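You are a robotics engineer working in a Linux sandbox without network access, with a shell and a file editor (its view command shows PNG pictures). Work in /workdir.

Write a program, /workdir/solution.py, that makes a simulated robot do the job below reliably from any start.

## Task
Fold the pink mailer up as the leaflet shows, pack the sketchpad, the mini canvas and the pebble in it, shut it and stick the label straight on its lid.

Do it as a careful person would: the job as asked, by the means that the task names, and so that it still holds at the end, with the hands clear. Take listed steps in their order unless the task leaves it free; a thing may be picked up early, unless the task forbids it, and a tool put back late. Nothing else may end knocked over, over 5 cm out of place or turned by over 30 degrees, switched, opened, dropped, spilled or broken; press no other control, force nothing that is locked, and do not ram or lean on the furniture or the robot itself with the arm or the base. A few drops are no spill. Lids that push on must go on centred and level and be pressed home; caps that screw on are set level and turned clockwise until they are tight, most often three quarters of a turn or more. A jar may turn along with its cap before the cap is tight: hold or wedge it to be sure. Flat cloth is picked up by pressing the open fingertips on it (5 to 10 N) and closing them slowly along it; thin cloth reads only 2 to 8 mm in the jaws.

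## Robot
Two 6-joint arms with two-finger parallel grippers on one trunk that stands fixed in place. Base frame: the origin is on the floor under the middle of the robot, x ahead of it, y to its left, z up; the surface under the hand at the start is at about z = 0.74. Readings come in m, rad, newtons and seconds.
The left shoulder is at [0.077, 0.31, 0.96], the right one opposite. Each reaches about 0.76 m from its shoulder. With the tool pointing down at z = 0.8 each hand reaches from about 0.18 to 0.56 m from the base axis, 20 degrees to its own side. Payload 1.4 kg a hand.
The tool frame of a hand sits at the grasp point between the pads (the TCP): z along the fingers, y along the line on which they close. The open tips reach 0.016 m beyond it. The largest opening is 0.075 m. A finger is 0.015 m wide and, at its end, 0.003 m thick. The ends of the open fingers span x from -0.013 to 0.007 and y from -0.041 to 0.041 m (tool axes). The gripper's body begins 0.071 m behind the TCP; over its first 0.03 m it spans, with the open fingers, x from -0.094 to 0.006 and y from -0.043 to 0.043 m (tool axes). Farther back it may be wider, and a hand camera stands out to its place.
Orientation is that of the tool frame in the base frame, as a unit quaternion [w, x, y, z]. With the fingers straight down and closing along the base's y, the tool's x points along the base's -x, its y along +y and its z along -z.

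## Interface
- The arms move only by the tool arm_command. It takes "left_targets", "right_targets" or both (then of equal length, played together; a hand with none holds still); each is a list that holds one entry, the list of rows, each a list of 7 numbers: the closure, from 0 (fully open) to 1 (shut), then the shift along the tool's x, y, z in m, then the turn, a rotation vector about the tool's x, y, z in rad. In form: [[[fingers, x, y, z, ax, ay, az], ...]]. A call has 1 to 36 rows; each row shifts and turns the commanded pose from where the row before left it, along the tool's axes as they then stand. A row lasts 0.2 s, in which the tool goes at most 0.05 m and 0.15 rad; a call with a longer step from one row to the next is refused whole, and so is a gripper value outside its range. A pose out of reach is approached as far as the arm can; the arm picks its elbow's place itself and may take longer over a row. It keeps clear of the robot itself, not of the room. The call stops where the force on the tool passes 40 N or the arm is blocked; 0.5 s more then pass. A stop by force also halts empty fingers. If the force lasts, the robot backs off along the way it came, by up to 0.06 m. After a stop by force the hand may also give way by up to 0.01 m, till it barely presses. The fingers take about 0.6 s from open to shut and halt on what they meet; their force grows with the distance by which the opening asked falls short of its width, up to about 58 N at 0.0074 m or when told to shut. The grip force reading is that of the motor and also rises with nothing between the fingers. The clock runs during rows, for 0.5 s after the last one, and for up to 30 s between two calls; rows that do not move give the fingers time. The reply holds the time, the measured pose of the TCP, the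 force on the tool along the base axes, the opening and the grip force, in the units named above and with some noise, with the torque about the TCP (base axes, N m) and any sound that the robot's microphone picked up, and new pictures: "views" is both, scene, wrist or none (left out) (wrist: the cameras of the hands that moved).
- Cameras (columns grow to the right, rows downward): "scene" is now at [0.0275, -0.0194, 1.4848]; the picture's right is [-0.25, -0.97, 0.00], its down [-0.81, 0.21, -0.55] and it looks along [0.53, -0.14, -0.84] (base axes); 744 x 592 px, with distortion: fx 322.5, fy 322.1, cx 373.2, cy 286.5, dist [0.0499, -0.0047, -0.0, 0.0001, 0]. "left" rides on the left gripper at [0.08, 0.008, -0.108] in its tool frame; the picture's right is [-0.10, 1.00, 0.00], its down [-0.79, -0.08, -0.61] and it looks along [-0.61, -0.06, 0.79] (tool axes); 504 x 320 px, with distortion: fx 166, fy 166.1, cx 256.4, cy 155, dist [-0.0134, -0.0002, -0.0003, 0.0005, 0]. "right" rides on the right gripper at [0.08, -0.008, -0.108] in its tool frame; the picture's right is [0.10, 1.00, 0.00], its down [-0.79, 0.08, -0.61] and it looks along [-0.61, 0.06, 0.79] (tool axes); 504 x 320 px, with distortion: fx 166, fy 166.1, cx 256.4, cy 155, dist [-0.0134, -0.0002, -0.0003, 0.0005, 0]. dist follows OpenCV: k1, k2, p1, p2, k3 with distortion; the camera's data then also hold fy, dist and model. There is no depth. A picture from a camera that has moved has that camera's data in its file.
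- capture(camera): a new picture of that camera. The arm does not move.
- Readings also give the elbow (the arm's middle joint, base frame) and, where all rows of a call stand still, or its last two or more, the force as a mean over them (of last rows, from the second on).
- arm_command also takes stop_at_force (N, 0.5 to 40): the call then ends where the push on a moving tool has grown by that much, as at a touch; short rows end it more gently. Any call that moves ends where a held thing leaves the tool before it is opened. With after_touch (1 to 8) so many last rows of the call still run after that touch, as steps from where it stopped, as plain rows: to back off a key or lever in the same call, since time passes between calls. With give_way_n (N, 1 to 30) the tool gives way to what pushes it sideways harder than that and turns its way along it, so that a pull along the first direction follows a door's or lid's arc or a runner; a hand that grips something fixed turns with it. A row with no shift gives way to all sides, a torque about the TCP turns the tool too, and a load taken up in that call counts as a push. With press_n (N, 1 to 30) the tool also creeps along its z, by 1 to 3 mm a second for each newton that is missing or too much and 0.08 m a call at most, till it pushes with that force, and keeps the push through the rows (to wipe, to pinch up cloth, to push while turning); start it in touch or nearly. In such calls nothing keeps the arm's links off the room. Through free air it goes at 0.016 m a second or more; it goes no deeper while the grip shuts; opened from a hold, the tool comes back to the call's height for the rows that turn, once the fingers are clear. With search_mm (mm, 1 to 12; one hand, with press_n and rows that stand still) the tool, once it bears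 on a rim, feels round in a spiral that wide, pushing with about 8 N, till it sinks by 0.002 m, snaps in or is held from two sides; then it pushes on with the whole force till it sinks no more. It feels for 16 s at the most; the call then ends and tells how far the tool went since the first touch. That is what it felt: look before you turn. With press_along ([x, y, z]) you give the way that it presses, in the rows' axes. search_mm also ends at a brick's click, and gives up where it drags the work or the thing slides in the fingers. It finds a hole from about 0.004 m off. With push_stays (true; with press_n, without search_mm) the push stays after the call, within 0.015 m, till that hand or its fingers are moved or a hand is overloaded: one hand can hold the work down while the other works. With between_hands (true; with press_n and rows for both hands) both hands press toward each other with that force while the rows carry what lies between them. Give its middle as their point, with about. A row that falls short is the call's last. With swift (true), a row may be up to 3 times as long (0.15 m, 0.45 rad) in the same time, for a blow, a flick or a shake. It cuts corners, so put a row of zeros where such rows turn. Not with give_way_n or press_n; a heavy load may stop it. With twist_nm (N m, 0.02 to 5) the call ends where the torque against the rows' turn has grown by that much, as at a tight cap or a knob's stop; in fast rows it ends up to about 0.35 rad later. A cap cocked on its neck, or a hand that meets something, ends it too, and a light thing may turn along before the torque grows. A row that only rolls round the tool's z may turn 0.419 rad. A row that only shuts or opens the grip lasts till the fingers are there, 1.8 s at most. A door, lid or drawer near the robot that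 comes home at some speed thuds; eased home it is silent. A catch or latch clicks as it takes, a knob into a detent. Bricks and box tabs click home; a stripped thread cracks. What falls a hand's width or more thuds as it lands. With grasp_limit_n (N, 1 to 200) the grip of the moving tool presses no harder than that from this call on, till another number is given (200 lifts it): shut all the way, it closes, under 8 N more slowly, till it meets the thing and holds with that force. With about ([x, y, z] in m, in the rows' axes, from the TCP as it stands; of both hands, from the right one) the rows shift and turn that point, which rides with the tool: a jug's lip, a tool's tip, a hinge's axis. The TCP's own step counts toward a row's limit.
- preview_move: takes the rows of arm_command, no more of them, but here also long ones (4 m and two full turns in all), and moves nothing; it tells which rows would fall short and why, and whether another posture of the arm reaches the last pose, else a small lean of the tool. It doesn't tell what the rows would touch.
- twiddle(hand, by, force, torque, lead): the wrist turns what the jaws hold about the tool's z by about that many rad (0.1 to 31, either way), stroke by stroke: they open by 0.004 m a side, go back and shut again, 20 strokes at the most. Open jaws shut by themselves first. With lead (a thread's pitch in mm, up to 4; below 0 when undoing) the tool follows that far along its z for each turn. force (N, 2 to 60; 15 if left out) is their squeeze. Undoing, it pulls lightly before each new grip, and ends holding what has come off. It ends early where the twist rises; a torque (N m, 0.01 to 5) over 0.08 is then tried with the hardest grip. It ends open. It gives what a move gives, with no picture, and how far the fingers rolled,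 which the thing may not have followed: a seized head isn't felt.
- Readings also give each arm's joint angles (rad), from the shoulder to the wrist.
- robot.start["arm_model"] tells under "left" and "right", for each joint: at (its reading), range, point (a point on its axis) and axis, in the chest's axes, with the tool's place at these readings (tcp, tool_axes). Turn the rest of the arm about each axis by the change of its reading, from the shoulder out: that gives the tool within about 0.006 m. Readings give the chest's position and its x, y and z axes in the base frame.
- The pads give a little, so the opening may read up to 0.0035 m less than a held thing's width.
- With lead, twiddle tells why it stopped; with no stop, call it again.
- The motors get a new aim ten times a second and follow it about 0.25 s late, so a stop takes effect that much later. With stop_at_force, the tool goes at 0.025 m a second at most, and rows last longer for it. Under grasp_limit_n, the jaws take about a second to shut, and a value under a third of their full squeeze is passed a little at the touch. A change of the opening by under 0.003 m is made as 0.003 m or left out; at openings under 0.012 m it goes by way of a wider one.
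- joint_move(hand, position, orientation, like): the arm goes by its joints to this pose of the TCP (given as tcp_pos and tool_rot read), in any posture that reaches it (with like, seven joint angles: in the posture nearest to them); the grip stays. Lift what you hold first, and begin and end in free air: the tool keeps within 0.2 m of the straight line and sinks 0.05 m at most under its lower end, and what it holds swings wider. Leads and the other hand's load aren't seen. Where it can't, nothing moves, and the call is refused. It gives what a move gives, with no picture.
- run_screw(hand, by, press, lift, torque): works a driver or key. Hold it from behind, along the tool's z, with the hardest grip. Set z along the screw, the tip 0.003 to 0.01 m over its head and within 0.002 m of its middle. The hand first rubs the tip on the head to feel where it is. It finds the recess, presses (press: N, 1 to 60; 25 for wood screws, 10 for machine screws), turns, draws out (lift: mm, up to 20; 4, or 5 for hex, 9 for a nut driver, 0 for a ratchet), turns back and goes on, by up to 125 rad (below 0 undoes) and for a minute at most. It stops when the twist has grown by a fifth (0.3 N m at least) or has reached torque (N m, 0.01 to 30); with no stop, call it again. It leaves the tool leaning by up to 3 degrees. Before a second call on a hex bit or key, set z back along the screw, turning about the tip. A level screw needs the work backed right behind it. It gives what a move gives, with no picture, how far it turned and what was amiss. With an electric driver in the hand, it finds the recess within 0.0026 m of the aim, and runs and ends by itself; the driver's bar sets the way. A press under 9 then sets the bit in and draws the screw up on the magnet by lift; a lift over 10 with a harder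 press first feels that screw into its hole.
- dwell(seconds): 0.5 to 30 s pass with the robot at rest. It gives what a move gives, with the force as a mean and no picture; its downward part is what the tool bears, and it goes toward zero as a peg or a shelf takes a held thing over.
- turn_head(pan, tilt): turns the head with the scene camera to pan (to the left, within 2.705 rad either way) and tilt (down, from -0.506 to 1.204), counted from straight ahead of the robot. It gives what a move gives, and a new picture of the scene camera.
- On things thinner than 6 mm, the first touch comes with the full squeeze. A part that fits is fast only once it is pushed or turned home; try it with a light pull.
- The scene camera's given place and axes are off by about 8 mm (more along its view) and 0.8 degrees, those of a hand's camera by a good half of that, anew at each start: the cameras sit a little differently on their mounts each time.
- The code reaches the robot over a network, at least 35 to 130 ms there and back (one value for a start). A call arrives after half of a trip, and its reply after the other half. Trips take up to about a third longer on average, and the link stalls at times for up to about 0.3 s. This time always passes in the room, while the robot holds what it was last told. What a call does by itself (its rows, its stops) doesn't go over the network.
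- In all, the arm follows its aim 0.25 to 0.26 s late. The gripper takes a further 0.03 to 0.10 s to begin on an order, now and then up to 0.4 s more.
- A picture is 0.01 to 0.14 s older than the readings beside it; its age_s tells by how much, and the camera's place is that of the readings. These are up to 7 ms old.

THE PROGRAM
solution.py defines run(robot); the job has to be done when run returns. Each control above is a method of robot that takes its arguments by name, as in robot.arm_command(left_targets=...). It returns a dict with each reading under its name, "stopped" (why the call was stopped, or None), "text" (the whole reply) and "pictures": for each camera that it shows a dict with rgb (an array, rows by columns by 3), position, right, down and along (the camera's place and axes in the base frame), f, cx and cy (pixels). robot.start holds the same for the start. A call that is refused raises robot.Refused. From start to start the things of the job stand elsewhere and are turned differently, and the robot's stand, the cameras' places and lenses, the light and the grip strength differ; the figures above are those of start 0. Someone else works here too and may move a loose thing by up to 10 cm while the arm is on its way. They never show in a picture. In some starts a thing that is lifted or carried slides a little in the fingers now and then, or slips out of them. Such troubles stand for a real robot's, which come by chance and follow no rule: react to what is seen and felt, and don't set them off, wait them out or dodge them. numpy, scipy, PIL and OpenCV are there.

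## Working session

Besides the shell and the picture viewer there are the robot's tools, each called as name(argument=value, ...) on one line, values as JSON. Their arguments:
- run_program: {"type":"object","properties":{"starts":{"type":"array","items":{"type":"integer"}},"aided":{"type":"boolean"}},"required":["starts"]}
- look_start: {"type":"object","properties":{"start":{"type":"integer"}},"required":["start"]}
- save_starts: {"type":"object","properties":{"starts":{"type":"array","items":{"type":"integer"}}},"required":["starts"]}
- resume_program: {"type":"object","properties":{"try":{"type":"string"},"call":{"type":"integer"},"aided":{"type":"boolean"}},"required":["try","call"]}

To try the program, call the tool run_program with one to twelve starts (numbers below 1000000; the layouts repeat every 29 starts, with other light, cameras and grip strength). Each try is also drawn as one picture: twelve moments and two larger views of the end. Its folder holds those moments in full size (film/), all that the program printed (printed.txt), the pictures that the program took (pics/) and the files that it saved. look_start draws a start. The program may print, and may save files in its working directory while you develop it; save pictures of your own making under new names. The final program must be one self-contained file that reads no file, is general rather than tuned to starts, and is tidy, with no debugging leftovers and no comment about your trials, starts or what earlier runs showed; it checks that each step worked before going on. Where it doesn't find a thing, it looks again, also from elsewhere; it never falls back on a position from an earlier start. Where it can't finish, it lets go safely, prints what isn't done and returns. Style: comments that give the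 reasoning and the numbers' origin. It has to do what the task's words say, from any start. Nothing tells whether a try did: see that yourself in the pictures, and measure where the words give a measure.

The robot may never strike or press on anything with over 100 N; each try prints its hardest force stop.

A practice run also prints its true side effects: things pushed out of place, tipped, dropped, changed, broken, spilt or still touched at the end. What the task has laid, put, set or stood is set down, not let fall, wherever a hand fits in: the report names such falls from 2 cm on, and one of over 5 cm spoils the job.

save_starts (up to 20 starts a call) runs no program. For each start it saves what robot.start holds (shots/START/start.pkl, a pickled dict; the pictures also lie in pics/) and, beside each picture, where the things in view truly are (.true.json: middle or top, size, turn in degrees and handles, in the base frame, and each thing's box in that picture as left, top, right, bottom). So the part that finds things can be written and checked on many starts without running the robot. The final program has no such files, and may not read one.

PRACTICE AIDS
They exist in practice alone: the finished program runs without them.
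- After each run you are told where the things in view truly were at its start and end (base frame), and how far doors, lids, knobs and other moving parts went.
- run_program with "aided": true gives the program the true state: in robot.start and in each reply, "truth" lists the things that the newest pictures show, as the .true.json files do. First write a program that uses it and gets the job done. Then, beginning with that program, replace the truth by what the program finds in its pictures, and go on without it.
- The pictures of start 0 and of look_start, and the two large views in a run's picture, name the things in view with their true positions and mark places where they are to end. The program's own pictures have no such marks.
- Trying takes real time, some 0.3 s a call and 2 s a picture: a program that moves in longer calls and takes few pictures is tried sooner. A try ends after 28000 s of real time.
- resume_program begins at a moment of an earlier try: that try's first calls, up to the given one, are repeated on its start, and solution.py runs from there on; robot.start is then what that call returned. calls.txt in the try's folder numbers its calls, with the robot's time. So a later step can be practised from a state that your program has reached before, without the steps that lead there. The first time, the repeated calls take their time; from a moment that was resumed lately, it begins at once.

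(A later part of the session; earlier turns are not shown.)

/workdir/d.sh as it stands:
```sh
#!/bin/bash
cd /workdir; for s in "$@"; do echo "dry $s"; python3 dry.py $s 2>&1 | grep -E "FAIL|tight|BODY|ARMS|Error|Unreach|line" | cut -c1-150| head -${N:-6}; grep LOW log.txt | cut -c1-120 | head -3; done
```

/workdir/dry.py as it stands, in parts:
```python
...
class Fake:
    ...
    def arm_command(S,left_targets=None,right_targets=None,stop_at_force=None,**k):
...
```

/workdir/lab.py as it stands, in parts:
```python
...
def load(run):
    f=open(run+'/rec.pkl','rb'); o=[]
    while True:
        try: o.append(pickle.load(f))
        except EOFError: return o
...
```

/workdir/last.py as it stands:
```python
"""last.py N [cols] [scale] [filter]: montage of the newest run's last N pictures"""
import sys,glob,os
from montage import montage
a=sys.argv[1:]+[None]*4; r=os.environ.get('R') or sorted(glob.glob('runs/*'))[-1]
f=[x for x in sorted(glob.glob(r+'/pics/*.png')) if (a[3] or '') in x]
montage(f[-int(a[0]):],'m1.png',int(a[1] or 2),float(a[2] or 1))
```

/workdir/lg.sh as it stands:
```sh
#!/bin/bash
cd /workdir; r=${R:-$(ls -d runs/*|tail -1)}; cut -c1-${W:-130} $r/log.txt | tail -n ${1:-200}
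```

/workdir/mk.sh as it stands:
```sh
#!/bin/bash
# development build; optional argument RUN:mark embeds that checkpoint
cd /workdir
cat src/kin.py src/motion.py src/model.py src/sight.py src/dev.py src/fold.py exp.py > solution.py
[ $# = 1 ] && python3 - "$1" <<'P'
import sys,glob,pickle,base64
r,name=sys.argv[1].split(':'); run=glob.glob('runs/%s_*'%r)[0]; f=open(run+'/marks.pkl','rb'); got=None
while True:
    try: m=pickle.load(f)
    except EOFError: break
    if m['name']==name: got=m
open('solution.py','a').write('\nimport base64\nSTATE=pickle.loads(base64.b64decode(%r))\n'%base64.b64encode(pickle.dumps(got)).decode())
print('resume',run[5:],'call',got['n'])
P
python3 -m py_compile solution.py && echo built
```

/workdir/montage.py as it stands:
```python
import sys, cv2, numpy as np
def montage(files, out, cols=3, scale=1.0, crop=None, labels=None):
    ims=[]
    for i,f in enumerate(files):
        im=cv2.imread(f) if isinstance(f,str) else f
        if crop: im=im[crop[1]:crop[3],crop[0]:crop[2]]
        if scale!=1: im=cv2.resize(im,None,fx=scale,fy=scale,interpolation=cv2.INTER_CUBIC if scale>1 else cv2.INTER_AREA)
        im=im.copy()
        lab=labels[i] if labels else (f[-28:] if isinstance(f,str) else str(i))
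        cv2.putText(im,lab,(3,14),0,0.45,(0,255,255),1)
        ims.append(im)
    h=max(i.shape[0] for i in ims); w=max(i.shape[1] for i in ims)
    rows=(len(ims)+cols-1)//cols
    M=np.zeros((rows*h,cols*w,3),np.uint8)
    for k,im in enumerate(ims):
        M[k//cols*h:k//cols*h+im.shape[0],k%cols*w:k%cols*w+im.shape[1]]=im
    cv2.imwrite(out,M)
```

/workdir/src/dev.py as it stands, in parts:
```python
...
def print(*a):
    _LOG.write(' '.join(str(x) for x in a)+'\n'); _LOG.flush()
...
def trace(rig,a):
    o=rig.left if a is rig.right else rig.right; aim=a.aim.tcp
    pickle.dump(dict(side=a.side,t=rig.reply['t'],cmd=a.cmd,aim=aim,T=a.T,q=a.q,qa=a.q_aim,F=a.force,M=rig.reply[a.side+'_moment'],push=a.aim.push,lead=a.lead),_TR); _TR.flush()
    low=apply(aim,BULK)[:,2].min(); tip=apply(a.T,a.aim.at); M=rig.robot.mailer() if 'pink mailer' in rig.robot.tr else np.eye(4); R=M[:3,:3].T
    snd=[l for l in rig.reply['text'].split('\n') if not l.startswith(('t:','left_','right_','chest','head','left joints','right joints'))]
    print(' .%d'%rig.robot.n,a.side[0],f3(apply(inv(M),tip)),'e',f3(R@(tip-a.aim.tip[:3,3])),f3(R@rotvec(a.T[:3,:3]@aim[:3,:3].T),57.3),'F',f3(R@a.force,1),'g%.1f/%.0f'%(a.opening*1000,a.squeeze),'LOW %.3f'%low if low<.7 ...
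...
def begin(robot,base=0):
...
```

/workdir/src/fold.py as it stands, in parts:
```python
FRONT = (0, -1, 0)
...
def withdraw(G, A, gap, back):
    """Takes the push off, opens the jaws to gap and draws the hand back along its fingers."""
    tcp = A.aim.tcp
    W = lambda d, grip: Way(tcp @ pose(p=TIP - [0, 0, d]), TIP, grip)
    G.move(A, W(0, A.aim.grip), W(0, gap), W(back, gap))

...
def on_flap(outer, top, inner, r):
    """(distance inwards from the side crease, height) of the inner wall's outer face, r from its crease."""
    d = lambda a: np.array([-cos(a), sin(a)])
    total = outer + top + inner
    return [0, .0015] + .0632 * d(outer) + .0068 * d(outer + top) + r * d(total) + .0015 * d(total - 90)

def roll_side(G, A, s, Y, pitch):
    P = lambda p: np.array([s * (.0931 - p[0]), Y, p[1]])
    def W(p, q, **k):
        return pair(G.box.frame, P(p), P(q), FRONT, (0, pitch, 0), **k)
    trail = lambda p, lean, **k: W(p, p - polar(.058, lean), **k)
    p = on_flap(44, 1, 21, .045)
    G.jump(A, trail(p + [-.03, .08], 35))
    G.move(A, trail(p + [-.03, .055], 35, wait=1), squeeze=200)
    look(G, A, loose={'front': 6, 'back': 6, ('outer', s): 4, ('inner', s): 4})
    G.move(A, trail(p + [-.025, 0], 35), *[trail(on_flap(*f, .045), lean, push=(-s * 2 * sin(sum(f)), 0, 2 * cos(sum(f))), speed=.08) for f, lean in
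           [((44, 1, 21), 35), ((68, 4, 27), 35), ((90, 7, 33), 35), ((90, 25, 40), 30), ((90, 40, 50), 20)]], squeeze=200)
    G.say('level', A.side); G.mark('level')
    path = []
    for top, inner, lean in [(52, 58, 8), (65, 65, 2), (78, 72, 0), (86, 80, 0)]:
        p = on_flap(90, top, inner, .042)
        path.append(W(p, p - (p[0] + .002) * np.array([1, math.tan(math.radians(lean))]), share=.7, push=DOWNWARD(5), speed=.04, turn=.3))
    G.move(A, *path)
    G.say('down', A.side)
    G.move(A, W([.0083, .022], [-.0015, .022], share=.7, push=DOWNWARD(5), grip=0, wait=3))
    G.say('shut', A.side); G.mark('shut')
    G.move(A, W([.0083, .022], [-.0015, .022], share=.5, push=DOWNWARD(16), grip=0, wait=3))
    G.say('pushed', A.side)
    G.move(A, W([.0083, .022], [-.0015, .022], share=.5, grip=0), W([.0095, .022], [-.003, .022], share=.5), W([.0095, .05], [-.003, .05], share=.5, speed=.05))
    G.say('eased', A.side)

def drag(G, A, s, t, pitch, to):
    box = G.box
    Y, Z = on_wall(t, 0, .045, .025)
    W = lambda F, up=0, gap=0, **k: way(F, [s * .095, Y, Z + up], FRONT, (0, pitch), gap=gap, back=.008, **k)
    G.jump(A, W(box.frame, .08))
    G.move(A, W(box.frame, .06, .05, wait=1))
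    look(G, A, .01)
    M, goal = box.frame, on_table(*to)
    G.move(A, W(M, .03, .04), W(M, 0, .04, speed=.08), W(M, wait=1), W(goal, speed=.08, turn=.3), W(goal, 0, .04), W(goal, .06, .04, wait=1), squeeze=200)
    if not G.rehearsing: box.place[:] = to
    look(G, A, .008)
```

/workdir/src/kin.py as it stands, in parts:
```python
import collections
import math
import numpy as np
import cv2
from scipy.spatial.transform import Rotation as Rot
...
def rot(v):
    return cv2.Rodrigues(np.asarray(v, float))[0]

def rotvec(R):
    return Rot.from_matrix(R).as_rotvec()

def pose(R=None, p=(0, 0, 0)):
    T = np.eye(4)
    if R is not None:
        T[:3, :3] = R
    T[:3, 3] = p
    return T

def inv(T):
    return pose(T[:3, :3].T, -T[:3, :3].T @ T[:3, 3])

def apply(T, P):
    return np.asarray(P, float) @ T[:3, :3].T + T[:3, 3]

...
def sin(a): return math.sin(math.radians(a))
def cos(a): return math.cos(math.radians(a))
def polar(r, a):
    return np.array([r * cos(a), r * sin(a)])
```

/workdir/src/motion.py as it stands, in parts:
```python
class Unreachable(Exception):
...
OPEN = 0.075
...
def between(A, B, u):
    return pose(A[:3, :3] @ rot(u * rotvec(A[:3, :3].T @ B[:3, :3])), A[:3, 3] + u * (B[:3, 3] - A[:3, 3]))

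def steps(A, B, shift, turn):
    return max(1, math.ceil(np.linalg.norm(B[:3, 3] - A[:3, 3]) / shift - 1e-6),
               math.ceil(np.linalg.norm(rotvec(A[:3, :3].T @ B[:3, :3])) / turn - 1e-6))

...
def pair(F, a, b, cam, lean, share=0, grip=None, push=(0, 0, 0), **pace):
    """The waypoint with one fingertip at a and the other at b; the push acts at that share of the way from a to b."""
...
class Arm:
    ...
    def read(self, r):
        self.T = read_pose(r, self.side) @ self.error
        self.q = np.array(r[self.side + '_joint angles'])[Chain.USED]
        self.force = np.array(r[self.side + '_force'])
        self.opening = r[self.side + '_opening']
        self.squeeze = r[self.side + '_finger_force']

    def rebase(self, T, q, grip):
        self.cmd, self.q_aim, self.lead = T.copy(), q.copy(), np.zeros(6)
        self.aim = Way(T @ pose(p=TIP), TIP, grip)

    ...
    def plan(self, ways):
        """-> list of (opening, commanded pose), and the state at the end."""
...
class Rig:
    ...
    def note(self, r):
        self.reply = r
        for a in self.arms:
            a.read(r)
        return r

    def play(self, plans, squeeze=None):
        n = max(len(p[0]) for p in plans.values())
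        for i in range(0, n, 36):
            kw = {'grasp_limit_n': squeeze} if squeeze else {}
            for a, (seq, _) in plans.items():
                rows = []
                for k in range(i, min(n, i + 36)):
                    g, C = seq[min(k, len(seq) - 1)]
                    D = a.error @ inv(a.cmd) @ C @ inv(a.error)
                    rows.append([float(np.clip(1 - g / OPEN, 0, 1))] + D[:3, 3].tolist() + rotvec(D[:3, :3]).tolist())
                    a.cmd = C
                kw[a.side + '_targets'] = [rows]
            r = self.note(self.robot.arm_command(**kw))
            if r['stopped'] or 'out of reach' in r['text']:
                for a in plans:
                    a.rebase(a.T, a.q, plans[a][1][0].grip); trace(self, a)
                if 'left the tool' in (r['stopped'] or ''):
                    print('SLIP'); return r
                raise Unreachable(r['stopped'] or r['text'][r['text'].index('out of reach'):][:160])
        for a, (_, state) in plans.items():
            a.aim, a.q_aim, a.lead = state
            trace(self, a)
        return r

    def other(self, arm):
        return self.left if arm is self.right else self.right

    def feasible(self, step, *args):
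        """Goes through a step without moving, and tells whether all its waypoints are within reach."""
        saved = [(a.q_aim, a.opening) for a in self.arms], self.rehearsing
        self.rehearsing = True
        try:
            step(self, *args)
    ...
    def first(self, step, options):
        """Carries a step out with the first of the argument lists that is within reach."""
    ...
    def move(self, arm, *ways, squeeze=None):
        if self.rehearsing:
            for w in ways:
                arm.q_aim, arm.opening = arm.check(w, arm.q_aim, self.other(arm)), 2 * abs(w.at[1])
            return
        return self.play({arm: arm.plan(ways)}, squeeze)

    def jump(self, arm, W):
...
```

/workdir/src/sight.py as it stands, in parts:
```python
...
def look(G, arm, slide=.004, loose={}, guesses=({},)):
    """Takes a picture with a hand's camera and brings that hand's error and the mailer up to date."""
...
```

View /workdir/runs/038_start7/film.png

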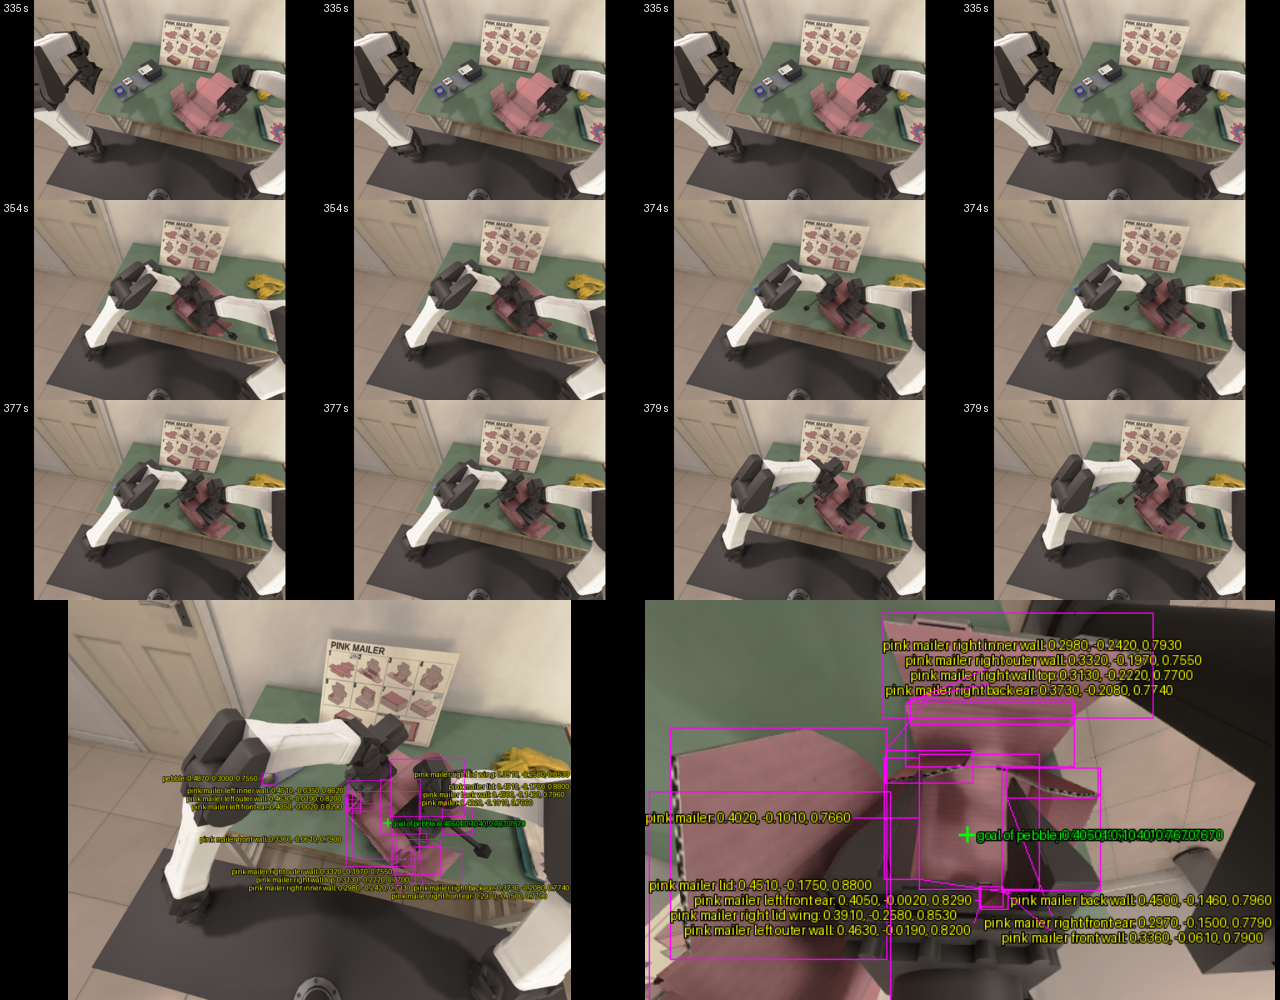

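```bash
cd /workdir; python3 - <<'P'
import pickle
f=open('runs/038_start7/rec.pkl','rb')
while True:
    try: n,k,d=pickle.load(f)
    except EOFError: break
    if d.get('stopped'): print(n,d['stopped']); print(d['text'][:900]); print([k for k in d])
P
```

```text
arm_command stopped in row 9 (left hand): the held thing left the tool; the commanded pose is now the measured one
t: 370.8
left_tcp_pos: [0.4284, -0.0478, 0.779]
left_tool_rot: [0.206, 0.331, 0.919, -0.064]
left_force: [-0.2, 0.0, -0.4]
left_moment: [-0.07, 0.04, 0.1]
left_opening: 0.0201
left_finger_force: 4.9
left_joint angles: [0.768, 0.867, 0.0, 1.417, 0.424, 1.621, 0.065]
left_elbow: [0.219, 0.1459, 1.131]
right_tcp_pos: [0.343, -0.1989, 0.8161]
right_tool_rot: [0.036, -0.439, 0.898, 0.016]
right_force: [0.9, -0.7, 0.1]
right_moment: [-0.02, 0.03, 0.02]
right_opening: 0.0612
right_finger_force: 0.0
right_joint angles: [0.394, 0.374, 0.0, 2.058, 0.641, 1.534, -0.513]
right_elbow: [0.168, -0.2551, 1.2062]
left joints allow a turn about the tool's z of: [0.0, -1.92]
chest position: [-0.0002, 0.0001, 0.96]
chest axes: [[1.0, 0.0, 0.0], [0.0, 1.0, 0.0], [0.0, 0.0, 1.0]]
head pan, tilt: [0.222, 1.014]
stopped in row 9 (left hand): the held thing left the tool; the commanded pose is now the measured o
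['stopped', 'text', 't', 'left_tcp_pos', 'left_tool_rot', 'left_force', 'left_moment', 'left_opening', 'left_finger_force', 'left_joint angles', 'left_elbow', 'right_tcp_pos', 'right_tool_rot', 'right_force', 'right_moment', 'right_opening', 'right_finger_force', 'right_joint angles', 'right_elbow', "left joints allow a turn about the tool's z of", 'chest position', 'chest axes', 'head pan, tilt', 'stopped in row 9 (left hand)', 'truth', 'pictures']
```

View /workdir/m1.png

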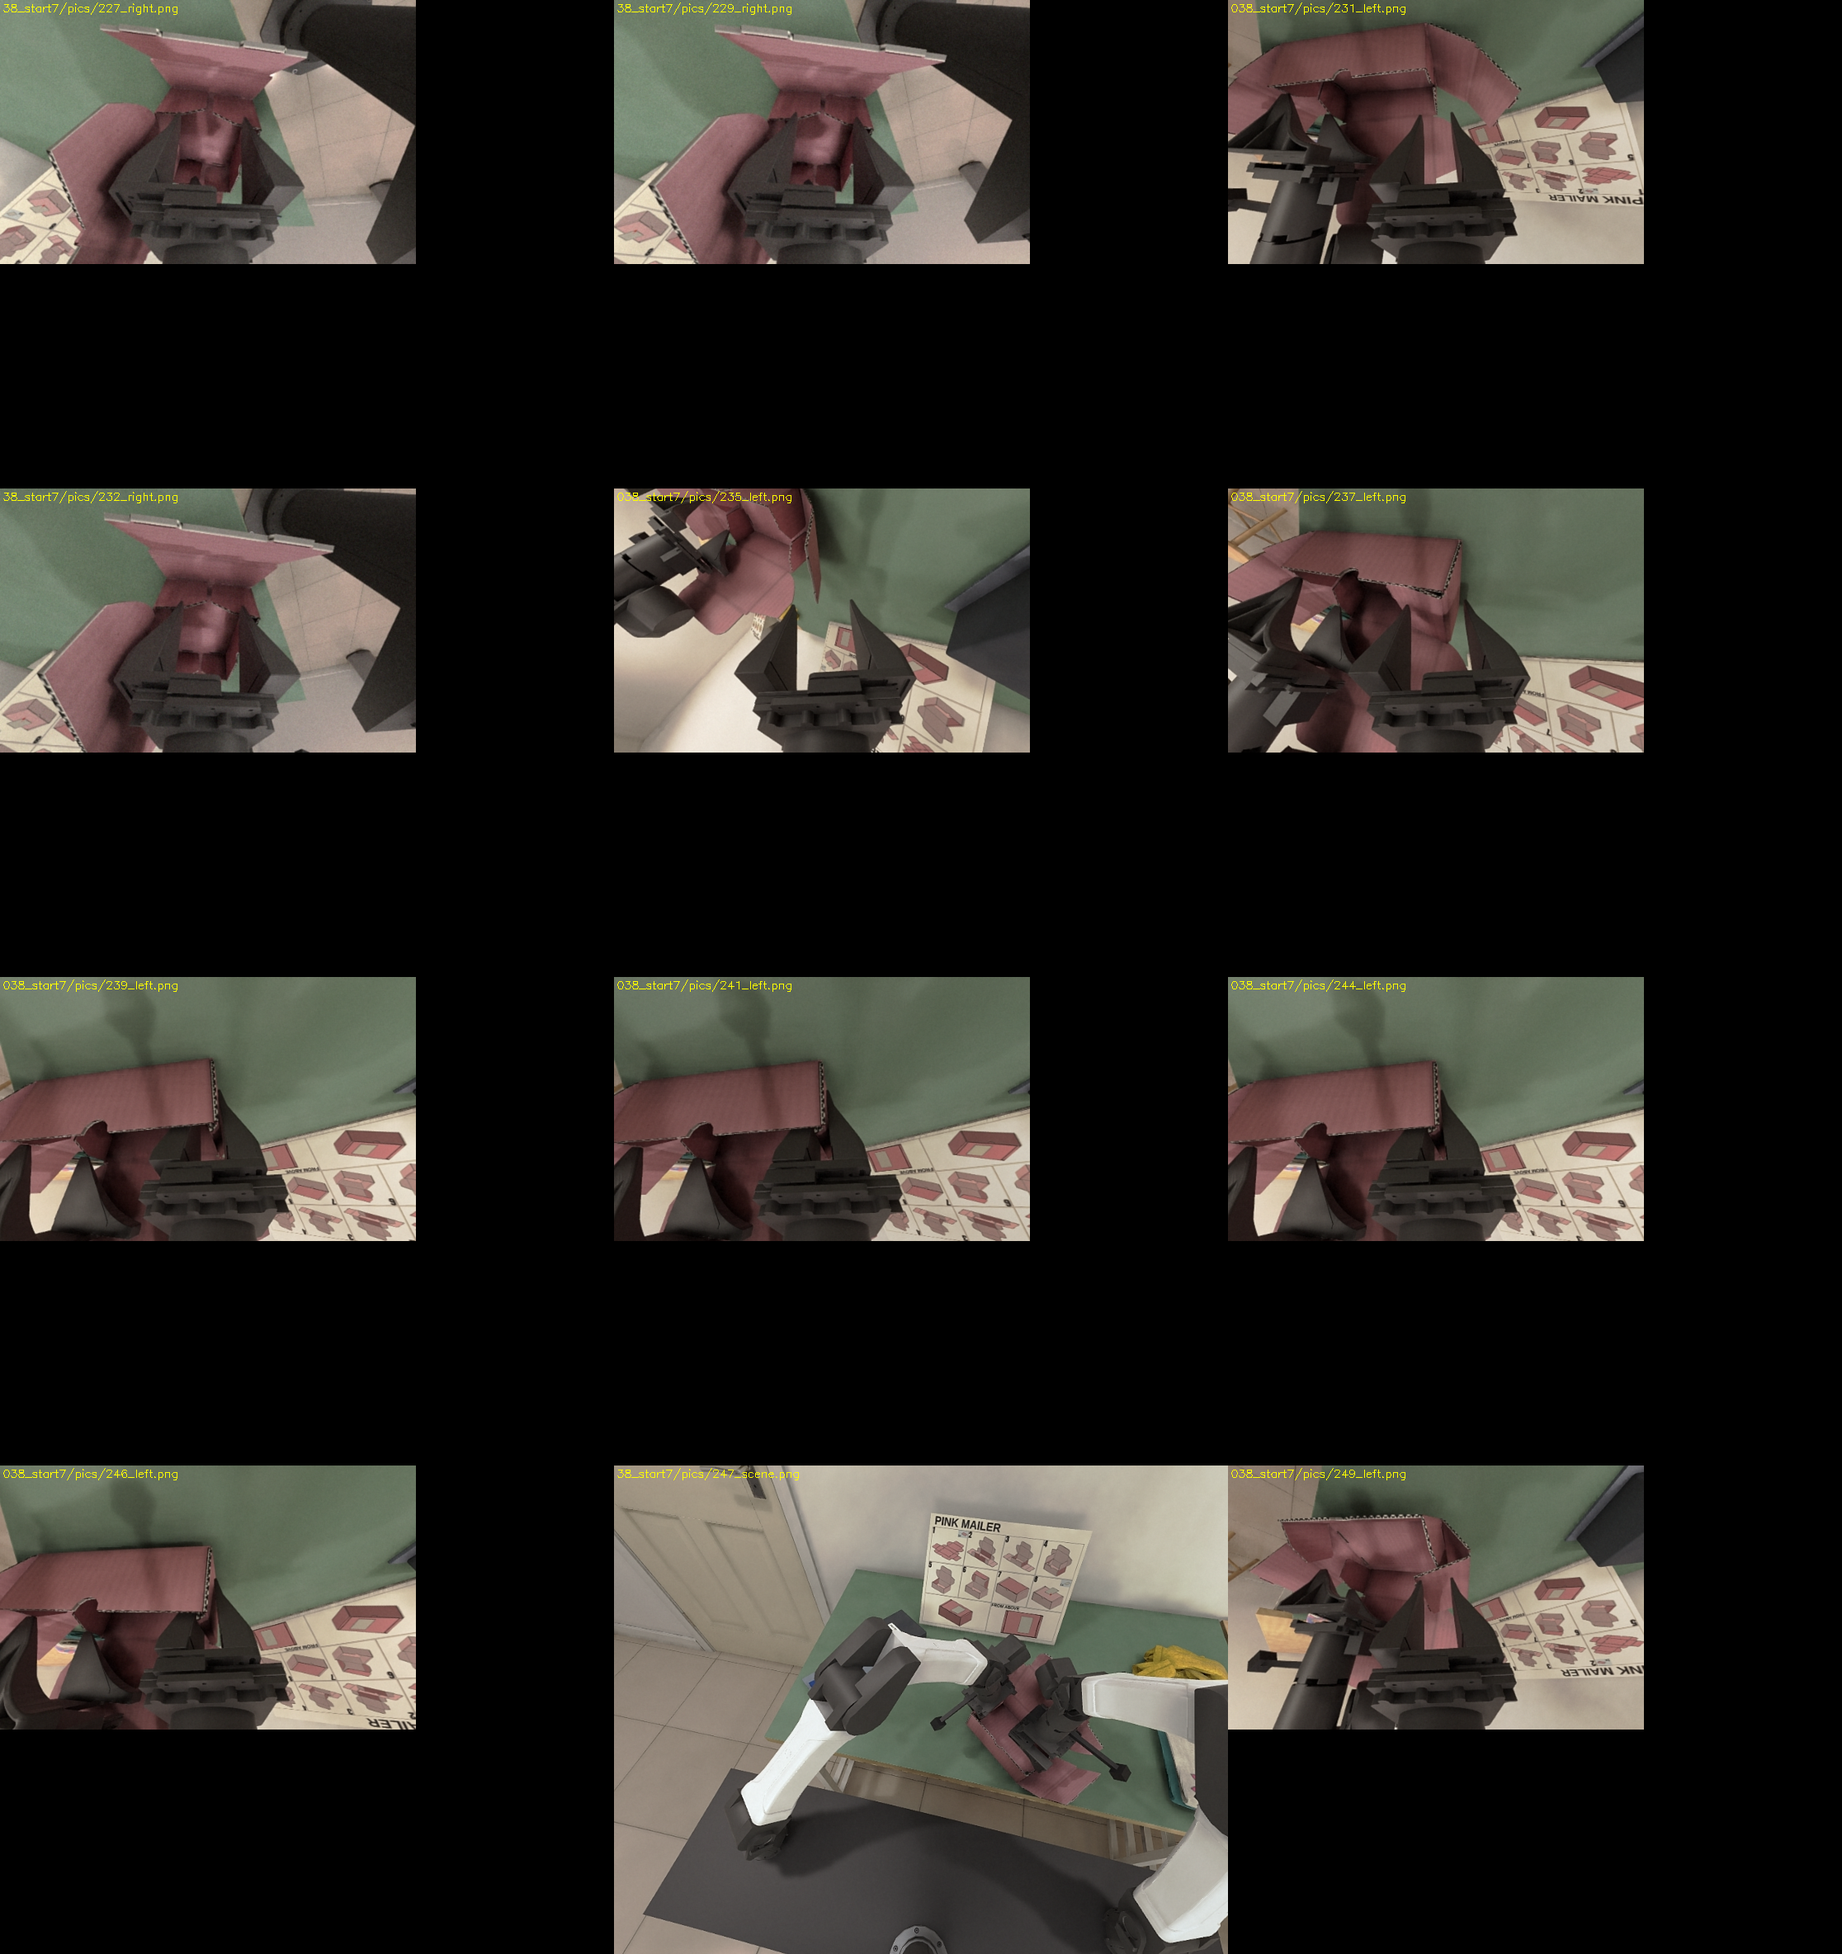

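```bash
cd /workdir; python3 - <<'P'
import re
s=open('src/motion.py').read()
a=s.index("    def play(self, plans"); b=s.index("    def other(self")
s=s[:a]+'''    def play(self, plans, squeeze=None):
        queues = {a: list(plan[0]) for a, plan in plans.items()}
        while any(queues.values()):
            count = min(36, max(map(len, queues.values())))
            kw = {'grasp_limit_n': squeeze} if squeeze else {}
            for a, queue in queues.items():
                rows = []
                for g, C in (queue + plans[a][0][-1:] * count)[:count]:
                    D = a.error @ inv(a.cmd) @ C @ inv(a.error)
                    rows.append([float(np.clip(1 - g / OPEN, 0, 1))] + D[:3, 3].tolist() + rotvec(D[:3, :3]).tolist())
                    a.cmd = C
                kw[a.side + '_targets'] = [rows]
            r = self.note(self.robot.arm_command(**kw))
            # Card that slides out from between the pads ends a call, as a lost grip does; the rest is sent again.
            slipped = re.search(r'row (\\d+).*left the tool', r['stopped'] or '')
            if not slipped and (r['stopped'] or 'out of reach' in r['text']):
                for a in plans:
                    a.rebase(a.T, a.q, plans[a][1][0].grip); trace(self, a)
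                raise Unreachable(r['stopped'] or r['text'][r['text'].index('out of reach'):][:160])
            for a, queue in queues.items():
                del queue[:int(slipped[1]) if slipped else count]
                if slipped:
                    print('SLIP')
                    a.cmd, (g, C) = a.T, (queue + plans[a][0][-1:])[0]
                    n = steps(a.T, C, .02, .1)
                    queue[:1] = [(g, between(a.T, C, (k + 1) / n)) for k in range(n)]
        for a, (_, state) in plans.items():
            a.aim, a.q_aim, a.lead = state
            trace(self, a)
        return r

'''+s[b:]
open('src/motion.py','w').write(s)
s=open('src/kin.py').read().replace('import math\n','import math\nimport re\n'); open('src/kin.py','w').write(s)
s=open('src/fold.py').read()
a=s.index("def roll_side"); b=s.index("def drag")
s=s[:a]+'''def roll_side(G, A, s, Y, pitch):
    P = lambda p: np.array([s * (.0931 - p[0]), Y, p[1]])
    def W(p, q, force=0, towards=0, **k):
        return pair(G.box.frame, P(p), P(q), FRONT, (0, pitch, 0), push=force * np.array([-s * cos(towards), 0, -sin(towards)]), **k)
    trail = lambda p, gap, *a, **k: W(p, p - polar(gap, 35), *a, **k)
    p = on_flap(44, 1, 21, .03)
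    G.jump(A, trail(p + [-.035, .09], .04))
    G.move(A, trail(p + [-.035, .065], .04, wait=1), squeeze=200)
    look(G, A, loose={'front': 6, 'back': 6, ('outer', s): 4, ('inner', s): 4})
    G.move(A, trail(p + [-.025, 0], .04), trail(p, .04, speed=.08), trail(on_flap(68, 4, 25, .025), .04, 2, 7, speed=.08),
           trail(on_flap(90, 10, 30, .018), .036, 4, 40, speed=.08), trail(on_flap(90, 28, 40, .015), .032, 9, 70, speed=.04))
    G.say('level', A.side); G.mark('level')
    G.move(A, W([.0185, .057], [-.004, .049], 11, 100, speed=.03))
    G.say('half', A.side)
    G.move(A, W([.0185, .04], [-.003, .038], 8, 100, speed=.03), W([.0185, .022], [-.002, .022], 5, 90, speed=.04))
    G.say('down', A.side)
    G.move(A, W([.0083, .022], [-.0015, .022], 5, 90, share=.7, grip=0, wait=3))
    G.say('shut', A.side); G.mark('shut')
    G.move(A, W([.0083, .022], [-.0015, .022], 10, 90, share=.7, grip=0), W([.016, .022], [-.003, .022], share=.7, speed=.03, wait=2))
    G.say('eased', A.side)

'''+s[b:]
open('src/fold.py','w').write(s)
P
cat > exp.py <<'E'
@guarded
def run(robot):
    G=begin(robot); L,R=G.arms
    G.first(roll_side,[(L,-1,-.012,p) for p in (-18,-25,-32)])
    withdraw(G,L,.03,.1); G.say('off','left'); 
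E
./mk.sh 038:alone; MAILER=.4,-.123,-127 timeout 200 ./d.sh 7; cat log.txt | cut -c1-100
```

```text
resume 038_start7 call 188
built
dry 7
  no [-1, -0.012, -18] left hand: [0.521 0.057 0.908]
roll_side ['left', -1, -0.012, -25]
 .1 l [-208 -8 156] e [0 0 0] [-0 0 0] F [0 -0 0] g75.0/0  
 .2 l [-191 -9 136] e [1 -2 -6] [-1 -0 0] F [0 -0 0] g75.0/0  
 .3 l [-68 -46 29] e [8 -37 -49] [-9 2 -1] F [0 -0 0] g75.0/0  
level m=[400 -123 741]/-127.0/0
MARK level 192
 .5 l [-98 -55 6] e [-24 -46 -51] [-10 6 1] F [0 -0 0] g75.0/0  
half m=[400 -123 741]/-127.0/0
 .7 l [-77 -34 -7] e [-3 -25 -29] [-5 1 -0] F [0 -0 0] g75.0/0  
down m=[400 -123 741]/-127.0/0
 .9 l [-93 -29 4] e [-2 -20 -18] [-4 -0 -0] F [0 -0 0] g75.0/0  
shut m=[400 -123 741]/-127.0/0
MARK shut 198
 .11 l [-88 -4 29] e [2 5 7] [1 0 0] F [0 -0 0] g75.0/0  
eased m=[400 -123 741]/-127.0/0
 .13 l [-86 -54 114] e [1 -3 2] [-0 0 0] F [0 -0 0] g75.0/0  
off m=[400 -123 741]/-127.0/0
real 0
```

resume_program(try="038_start7", call=188, aided=true)

```text
start 7: the program ran to its end; ended at 375 s after 15 calls; force stops 0; side effects: mailer right front ear is still touched; mailer right back ear is still touched; mailer flap is still touched; picture: runs/039_start7/film.png
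truly, at the start (base frame, m): pink mailer middle [0.429, -0.146, 0.741], turned -77.0 degrees; sketchpad middle [0.447, 0.382, 0.754], turned -40.0 degrees; pink mailer inside top [0.433, -0.145, 0.743], turned -77.0 degrees; mini canvas middle [0.537, 0.363, 0.754], turned -124.0 degrees; pebble middle [0.487, 0.3, 0.755], turned 52.0 degrees; label middle [0.614, 0.251, 0.821], turned -128.0 degrees; pink mailer left front ear middle [0.316, -0.053, 0.741], turned to -0.0 degrees (shut 90.0, open 0.0); pink mailer left wall top middle [0.394, 0.01, 0.741], turned to 0.0 degrees (shut 90.0, open 0.0); pink mailer left inner wall middle [0.386, 0.043, 0.741], turned to 0.0 degrees (shut 90.0, open 0.0); pink mailer left outer wall middle [0.401, -0.024, 0.741], turned to -0.0 degrees (shut 90.0, open 0.0); pink mailer front wall middle [0.341, -0.166, 0.741], turned to 0.0 degrees (shut 90.0, open 0.0); pink mailer left back ear middle [0.49, -0.013, 0.741], turned to 0.0 degrees (shut 90.0, open 0.0); pink mailer back wall middle [0.518, -0.126, 0.741], turned to -0.0 degrees (shut 90.0, open 0.0); pink mailer right front ear middle [0.368, -0.279, 0.741], turned to -0.0 degrees (shut 90.0, open 0.0); pink mailer left lid wing middle [0.581, -0.003, 0.741], turned to 0.0 degrees (shut 90.0, open 0.0); pink mailer right outer wall middle [0.457, -0.268, 0.741], turned to -0.0 degrees (shut 90.0, open 0.0)
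truly, at the end (base frame, m): pink mailer middle [0.405, -0.122, 0.744], turned -127.0 degrees; pink mailer inside top [0.408, -0.124, 0.746], turned -127.0 degrees; pink mailer right front ear middle [0.326, -0.174, 0.771], turned to 92.9 degrees (shut 90.0, open 0.0); pink mailer right wall top middle [0.319, -0.237, 0.784], turned to 0.8 degrees (shut 90.0, open 0.0); pink mailer right back ear middle [0.376, -0.214, 0.771], turned to 89.1 degrees (shut 90.0, open 0.0); pink mailer right outer wall middle [0.335, -0.216, 0.762], turned to 41.5 degrees (shut 90.0, open 0.0); pink mailer right inner wall middle [0.308, -0.252, 0.813], turned to 18.8 degrees (shut 90.0, open 0.0); pink mailer left inner wall middle [0.469, -0.036, 0.819], turned to 61.6 degrees (shut 90.0, open 0.0); pink mailer right lid wing middle [0.389, -0.245, 0.862], turned to -1.4 degrees (shut 90.0, open 0.0); pink mailer left front ear middle [0.433, -0.031, 0.776], turned to 88.2 degrees (shut 90.0, open 0.0); pink mailer left outer wall middle [0.473, -0.031, 0.771], turned to 49.1 degrees (shut 90.0, open 0.0); pink mailer front wall middle [0.358, -0.088, 0.775], turned to 91.9 degrees (shut 90.0, open 0.0); pink mailer back wall middle [0.451, -0.157, 0.776], turned to 91.2 degrees (shut 90.0, open 0.0); pink mailer left lid wing middle [0.514, -0.076, 0.868], turned to -0.9 degrees (shut 90.0, open 0.0); pink mailer lid middle [0.451, -0.16, 0.864], turned to -3.6 degrees (shut 90.0, open 0.0); pink mailer left back ear middle [0.485, -0.069, 0.776], turned to 87.7 degrees (shut 90.0, open 0.0)
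truly, parts that move: pink mailer left front ear turns from 90 (shut) to 0 (open) degrees: -0 at the start, -0 to 90 on the way, 88.2 at the end; pink mailer left wall top turns from 90 (shut) to 0 (open) degrees: 0 at the start, 0 to 69.9 on the way, 36.1 at the end; pink mailer left inner wall turns from 90 (shut) to 0 (open) degrees: 0 at the start, 0 to 114.2 on the way, 61.6 at the end; pink mailer left outer wall turns from 90 (shut) to 0 (open) degrees: -0 at the start, -0 to 90.4 on the way, 49.1 at the end; pink mailer front wall turns from 90 (shut) to 0 (open) degrees: 0 at the start, 0 to 92 on the way, 91.9 at the end; pink mailer left back ear turns from 90 (shut) to 0 (open) degrees: 0 at the start, 0 to 90 on the way, 87.7 at the end; pink mailer back wall turns from 90 (shut) to 0 (open) degrees: -0 at the start, -0 to 92.3 on the way, 91.2 at the end; pink mailer right front ear turns from 90 (shut) to 0 (open) degrees: -0 at the start, -0 to 92.9 on the way, 92.9 at the end
```

```bash
cd /workdir; W=150 ./lg.sh; python3 last.py 6 3 .8
```

```text
roll_side ['left', -1, -0.012, -25]
 .1 l [-206 -14 155] e [-2 -2 -0] [-0 1 0] F [1 -3 0] g29.8/0  
 .2 l [-188 -14 138] e [-0 -1 -4] [-0 -0 -0] F [-1 -0 -0] g39.9/0  
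look3 l  182/100 dm[-8 -3 -2] E[2 4 1][1 2 -2] front=91(92) back=90(91) Lo=38 Li=21(21)
 .4 l [-70 -21 68] e [0 -7 -10] [-2 0 0] F [-2 2 6] g31.9/1  
level LBE=90 LFE=90 LIW=40 LOW=90 LWT=58 RBE=88 RFE=89 RIW=19 ROW=42 RWT=1 m=[406 -123 741]/-127.0/0
MARK level 193
 .6 l [-72 -20 58] e [-3 -5 1] [-1 0 0] F [2 0 10] g24.7/3  
half LBE=90 LFE=90 LIW=69 LOW=90 LWT=70 RBE=88 RFE=89 RIW=19 ROW=42 RWT=1 m=[406 -123 741]/-127.0/0
 .8 l [-66 -25 13] e [2 -11 -9] [-2 -1 -0] F [-0 0 4] g21.7/0  
down LBE=90 LFE=90 LIW=103 LOW=89 LWT=67 RBE=88 RFE=90 RIW=19 ROW=42 RWT=1 m=[406 -123 741]/-127.0/0
 .10 l [-84 -23 12] e [1 -10 -10] [-2 -1 1] F [-0 -1 1] g8.4/56  
shut LBE=90 LFE=90 LIW=114 LOW=90 LWT=66 RBE=88 RFE=90 RIW=19 ROW=42 RWT=1 m=[406 -123 741]/-127.0/0
MARK shut 199
 .12 l [-82 -20 16] e [2 -7 -6] [-2 -0 0] F [-1 -0 -1] g18.6/1  
eased LBE=90 LFE=90 LIW=108 LOW=90 LWT=64 RBE=88 RFE=90 RIW=19 ROW=42 RWT=1 m=[405 -123 742]/-127.0/0
 .14 l [-80 -54 110] e [1 0 -3] [0 -0 0] F [0 1 -0] g29.6/0  
off LFE=88 LIW=62 LOW=49 LWT=36 RBE=89 RFE=93 RIW=19 RLW=-1 ROW=42 RWT=1 m=[405 -122 744]/-127.0/2
real 74
```

```bash
cd /workdir; python3 - <<'P'
s=open('src/fold.py').read()
a=s.index("           trail(on_flap(90, 10, 30, .018)"); b=s.index("    G.say('down'")
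s=s[:a]+'''           trail(on_flap(90, 10, 30, .016), .034, 4, 40, speed=.08), trail(np.array([.0135, .075]), .026, 8, 70, speed=.04))
    G.say('level', A.side); G.mark('level')
    G.move(A, trail(np.array([.013, .068]), .018, 12, 85, speed=.03), W([.0125, .058], [-.0015, .05], 15, 90, speed=.03, wait=1))
    G.say('half', A.side)
    G.move(A, W([.018, .04], [-.002, .038], 7, 100, speed=.04), W([.018, .025], [-.002, .025], 3, 90, speed=.04))
'''+s[b:]
s=s.replace("G.move(A, W([.0083, .022], [-.0015, .022], 5, 90, share=.7, grip=0, wait=3))","G.move(A, W([.0083, .025], [-.0015, .025], 3, 90, share=.7, grip=0, wait=3))")
s=s.replace("W([.0083, .022], [-.0015, .022], 10, 90, share=.7, grip=0), W([.016, .022], [-.003, .022], share=.7, speed=.03, wait=2)","W([.0083, .025], [-.0015, .025], 10, 90, share=.7, grip=0), W([.016, .025], [-.003, .025], share=.7, speed=.03, wait=2)")
open('src/fold.py','w').write(s)
P
./mk.sh 038:alone; MAILER=.4,-.123,-127 timeout 200 ./d.sh 7; grep -c STOP log.txt
```

```text
resume 038_start7 call 188
built
dry 7
0
```

resume_program(try="038_start7", call=188, aided=true)

```text
start 7: the program ran to its end; ended at 376 s after 15 calls; force stops 0; side effects: mailer right front ear is still touched; mailer right back ear is still touched; mailer flap is still touched; picture: runs/040_start7/film.png
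truly, at the start (base frame, m): pink mailer middle [0.429, -0.146, 0.741], turned -77.0 degrees; sketchpad middle [0.447, 0.382, 0.754], turned -40.0 degrees; pink mailer inside top [0.433, -0.145, 0.743], turned -77.0 degrees; mini canvas middle [0.537, 0.363, 0.754], turned -124.0 degrees; pebble middle [0.487, 0.3, 0.755], turned 52.0 degrees; label middle [0.614, 0.251, 0.821], turned -128.0 degrees; pink mailer left front ear middle [0.316, -0.053, 0.741], turned to -0.0 degrees (shut 90.0, open 0.0); pink mailer left wall top middle [0.394, 0.01, 0.741], turned to 0.0 degrees (shut 90.0, open 0.0); pink mailer left inner wall middle [0.386, 0.043, 0.741], turned to 0.0 degrees (shut 90.0, open 0.0); pink mailer left outer wall middle [0.401, -0.024, 0.741], turned to -0.0 degrees (shut 90.0, open 0.0); pink mailer front wall middle [0.341, -0.166, 0.741], turned to 0.0 degrees (shut 90.0, open 0.0); pink mailer left back ear middle [0.49, -0.013, 0.741], turned to 0.0 degrees (shut 90.0, open 0.0); pink mailer back wall middle [0.518, -0.126, 0.741], turned to -0.0 degrees (shut 90.0, open 0.0); pink mailer right front ear middle [0.368, -0.279, 0.741], turned to -0.0 degrees (shut 90.0, open 0.0); pink mailer left lid wing middle [0.581, -0.003, 0.741], turned to 0.0 degrees (shut 90.0, open 0.0); pink mailer right outer wall middle [0.457, -0.268, 0.741], turned to -0.0 degrees (shut 90.0, open 0.0)
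truly, at the end (base frame, m): pink mailer middle [0.405, -0.123, 0.743], turned -127.0 degrees; pink mailer inside top [0.409, -0.125, 0.744], turned -127.0 degrees; pebble middle [0.487, 0.3, 0.755], turned 52.0 degrees; pink mailer right front ear middle [0.326, -0.175, 0.771], turned to 91.9 degrees (shut 90.0, open 0.0); pink mailer right wall top middle [0.318, -0.237, 0.785], turned to 0.8 degrees (shut 90.0, open 0.0); pink mailer right back ear middle [0.376, -0.214, 0.771], turned to 89.5 degrees (shut 90.0, open 0.0); pink mailer right outer wall middle [0.334, -0.216, 0.762], turned to 41.5 degrees (shut 90.0, open 0.0); pink mailer right inner wall middle [0.308, -0.251, 0.814], turned to 18.8 degrees (shut 90.0, open 0.0); pink mailer right lid wing middle [0.388, -0.245, 0.862], turned to -1.4 degrees (shut 90.0, open 0.0); pink mailer left inner wall middle [0.471, -0.037, 0.816], turned to 60.1 degrees (shut 90.0, open 0.0); pink mailer left front ear middle [0.435, -0.032, 0.774], turned to 88.1 degrees (shut 90.0, open 0.0); pink mailer front wall middle [0.359, -0.088, 0.774], turned to 91.9 degrees (shut 90.0, open 0.0); pink mailer left outer wall middle [0.474, -0.032, 0.769], turned to 48.9 degrees (shut 90.0, open 0.0); pink mailer back wall middle [0.452, -0.158, 0.775], turned to 91.3 degrees (shut 90.0, open 0.0); pink mailer lid middle [0.452, -0.16, 0.863], turned to -3.2 degrees (shut 90.0, open 0.0); pink mailer left lid wing middle [0.516, -0.077, 0.866], turned to -0.7 degrees (shut 90.0, open 0.0)
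truly, parts that move: pink mailer left front ear turns from 90 (shut) to 0 (open) degrees: -0 at the start, -0 to 90 on the way, 88.1 at the end; pink mailer left wall top turns from 90 (shut) to 0 (open) degrees: 0 at the start, 0 to 70.7 on the way, 37 at the end; pink mailer left inner wall turns from 90 (shut) to 0 (open) degrees: 0 at the start, 0 to 112.9 on the way, 60.1 at the end; pink mailer left outer wall turns from 90 (shut) to 0 (open) degrees: -0 at the start, -0 to 90.4 on the way, 48.9 at the end; pink mailer front wall turns from 90 (shut) to 0 (open) degrees: 0 at the start, 0 to 92 on the way, 91.9 at the end; pink mailer left back ear turns from 90 (shut) to 0 (open) degrees: 0 at the start, 0 to 90 on the way, 89.5 at the end; pink mailer back wall turns from 90 (shut) to 0 (open) degrees: -0 at the start, -0 to 91.4 on the way, 91.3 at the end; pink mailer right front ear turns from 90 (shut) to 0 (open) degrees: -0 at the start, -0 to 92 on the way, 91.9 at the end
```

```bash
cd /workdir; W=150 ./lg.sh
```

```text
roll_side ['left', -1, -0.012, -25]
 .1 l [-206 -14 154] e [-2 -2 -2] [-0 0 0] F [1 -1 1] g29.8/0  
 .2 l [-187 -15 136] e [1 -2 -6] [-1 -0 -0] F [1 -1 1] g39.9/0  
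look3 l  178/107 dm[-8 -3 -2] E[2 4 1][1 2 -2] front=92(92) back=90(91) Lo=38 Li=20(21)
 .4 l [-73 -21 72] e [-0 -6 -3] [-2 -0 0] F [-3 1 7] g26.0/1  
level LBE=90 LFE=90 LIW=42 LOW=90 LWT=35 RBE=88 RFE=89 RIW=19 RLW=-1 ROW=42 RWT=1 m=[406 -123 741]/-127.0/0
MARK level 193
 .6 l [-73 -21 61] e [1 -7 3] [-1 -1 0] F [-2 -0 16] g16.7/5  
half LBE=90 LFE=90 LIW=57 LLW=-1 LOW=90 LWT=68 RBE=88 RFE=89 RIW=19 RLW=-1 ROW=42 RWT=1 m=[406 -123 741]/-127.0/0
 .8 l [-67 -23 20] e [1 -9 -5] [-2 -0 -0] F [-0 -1 3] g19.9/1  
down FW=91 LBE=90 LFE=90 LIW=99 LOW=90 LWT=71 RBE=88 RFE=90 RIW=19 RLW=-1 ROW=42 RWT=1 m=[406 -123 741]/-127.0/0
 .10 l [-84 -24 20] e [1 -8 -5] [-2 -1 1] F [0 1 3] g8.6/53  
shut FW=91 LBE=90 LFE=90 LIW=113 LOW=90 LWT=67 RBE=88 RFE=90 RIW=19 RLW=-1 ROW=42 RWT=1 m=[406 -123 741]/-128.0/0
MARK shut 199
 .12 l [-81 -25 20] e [2 -9 -5] [-2 -1 0] F [1 -1 1] g18.6/1  
eased FW=91 LBE=90 LFE=90 LIW=106 LOW=90 LWT=65 RBE=89 RFE=90 RIW=19 RLW=-1 ROW=42 RWT=1 m=[406 -123 742]/-128.0/0
 .14 l [-81 -57 114] e [0 -1 -2] [-0 0 0] F [-0 2 -1] g29.6/0  
off BW=91 FW=92 LFE=88 LIW=60 LOW=49 LWT=37 RBE=90 RFE=92 RIW=19 RLW=-1 ROW=42 RWT=1 m=[405 -123 743]/-127.0/1
real 26
```

```bash
cd /workdir; python3 - <<'P'
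import pickle,numpy as np
exec(open('src/kin.py').read())
for run in ('040','038'):
  f=open('runs/%s_start7/rec.pkl'%run,'rb'); recs=[]
  while True:
    try: recs.append(pickle.load(f))
    except EOFError: break
  for i in ((7,11) if run=='040' else (34,)):
    n,k,d=recs[i]; tr={t['name']:t for t in d['truth']}; m=tr['pink mailer']; print(run,i,n,m)
    M=pose(rot([0,0,math.radians(m['yaw'])]),[*m['centre'][:2],.74])
    for nme,t in tr.items():
        if 'left' in nme or 'wall' in nme: print('  ',nme[12:],np.round(apply(inv(M),t['centre'])*1000,1),t.get('now'),t.get('size'),[k for k in t if k not in('name','centre','now','size')])
P
```

```text
040 7 capture {'name': 'pink mailer', 'centre': [0.406, -0.123, 0.741], 'size': [0.186, 0.118, 0.003], 'yaw': -127.0, 'tilt': 0, 'foot_top_z': [0.74, 0.743]}
   left wall top [-89.2   0.4  66. ] 68.1 None ['moves', 'axis', 'pivot', 'shut_open']
   left front ear [-90.1 -31.6  31. ] 89.7 None ['handles', 'moves', 'axis', 'pivot', 'shut_open']
   left outer wall [-92.8   0.2  33. ] 90.2 None ['moves', 'axis', 'pivot', 'shut_open']
   left inner wall [-61.4   0.1  49. ] 56.9 None ['handles', 'moves', 'axis', 'pivot', 'shut_open']
   right wall top [143.4  -0.9  46. ] 0.9 None ['moves', 'axis', 'pivot', 'shut_open']
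   right outer wall [117.6  -1.5  23. ] 41.5 None ['moves', 'axis', 'pivot', 'shut_open']
   right inner wall [161.2  -1.2  75. ] 18.8 None ['handles', 'moves', 'axis', 'pivot', 'shut_open']
   left back ear [-89.7  32.6  31. ] 89.7 None ['handles', 'moves', 'axis', 'pivot', 'shut_open']
   left lid wing [-104.3   60.4  123. ] -0.7 None ['handles', 'moves', 'axis', 'pivot', 'shut_open']
040 11 capture {'name': 'pink mailer', 'centre': [0.406, -0.123, 0.741], 'size': [0.186, 0.118, 0.003], 'yaw': -128.0, 'tilt': 0, 'foot_top_z': [0.74, 0.743]}
   left front ear [-89.6 -33.2  31. ] 89.7 None ['handles', 'moves', 'axis', 'pivot', 'shut_open']
   left outer wall [-92.8  -1.4  33. ] 90.1 None ['moves', 'axis', 'pivot', 'shut_open']
   left inner wall [-87.   -0.7  36. ] 112.9 None ['handles', 'moves', 'axis', 'pivot', 'shut_open']
   left wall top [-89.2  -1.2  66. ] 67.1 None ['moves', 'axis', 'pivot', 'shut_open']
   right wall top [144.    0.8  46. ] 0.8 None ['moves', 'axis', 'pivot', 'shut_open']
   right outer wall [117.6   0.5  22. ] 41.5 None ['moves', 'axis', 'pivot', 'shut_open']
   left back ear [-90.2  31.   31. ] 89.7 None ['handles', 'moves', 'axis', 'pivot', 'shut_open']
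   right inner wall [160.4   1.   75. ] 18.8 None ['handles', 'moves', 'axis', 'pivot', 'shut_open']
   front wall [  1.4 -58.6  33. ] 91.4 None ['moves', 'axis', 'pivot', 'shut_open']
038 34 capture {'name': 'pink mailer', 'centre': [0.403, -0.125, 0.741], 'size': [0.186, 0.118, 0.003], 'yaw': -129.0, 'tilt': 0, 'foot_top_z': [0.74, 0.743]}
   left front ear [-89.5 -32.5  31. ] 89.9 None ['handles', 'moves', 'axis', 'pivot', 'shut_open']
   left outer wall [-93.2  -0.9  33. ] 90.5 None ['moves', 'axis', 'pivot', 'shut_open']
   left inner wall [-86.8  -0.8  37. ] 123.6 None ['handles', 'moves', 'axis', 'pivot', 'shut_open']
   left wall top [-89.6  -0.5  66. ] 55.8 None ['moves', 'axis', 'pivot', 'shut_open']
   right wall top [ 1.429e+02 -1.000e-01  4.600e+01] 0.8 None ['moves', 'axis', 'pivot', 'shut_open']
   right outer wall [117.3  -0.2  22. ] 41.5 None ['moves', 'axis', 'pivot', 'shut_open']
   left back ear [-89.8  31.5  31. ] 89.9 None ['handles', 'moves', 'axis', 'pivot', 'shut_open']
   right inner wall [159.9  -0.5  75. ] 18.8 None ['handles', 'moves', 'axis', 'pivot', 'shut_open']
```

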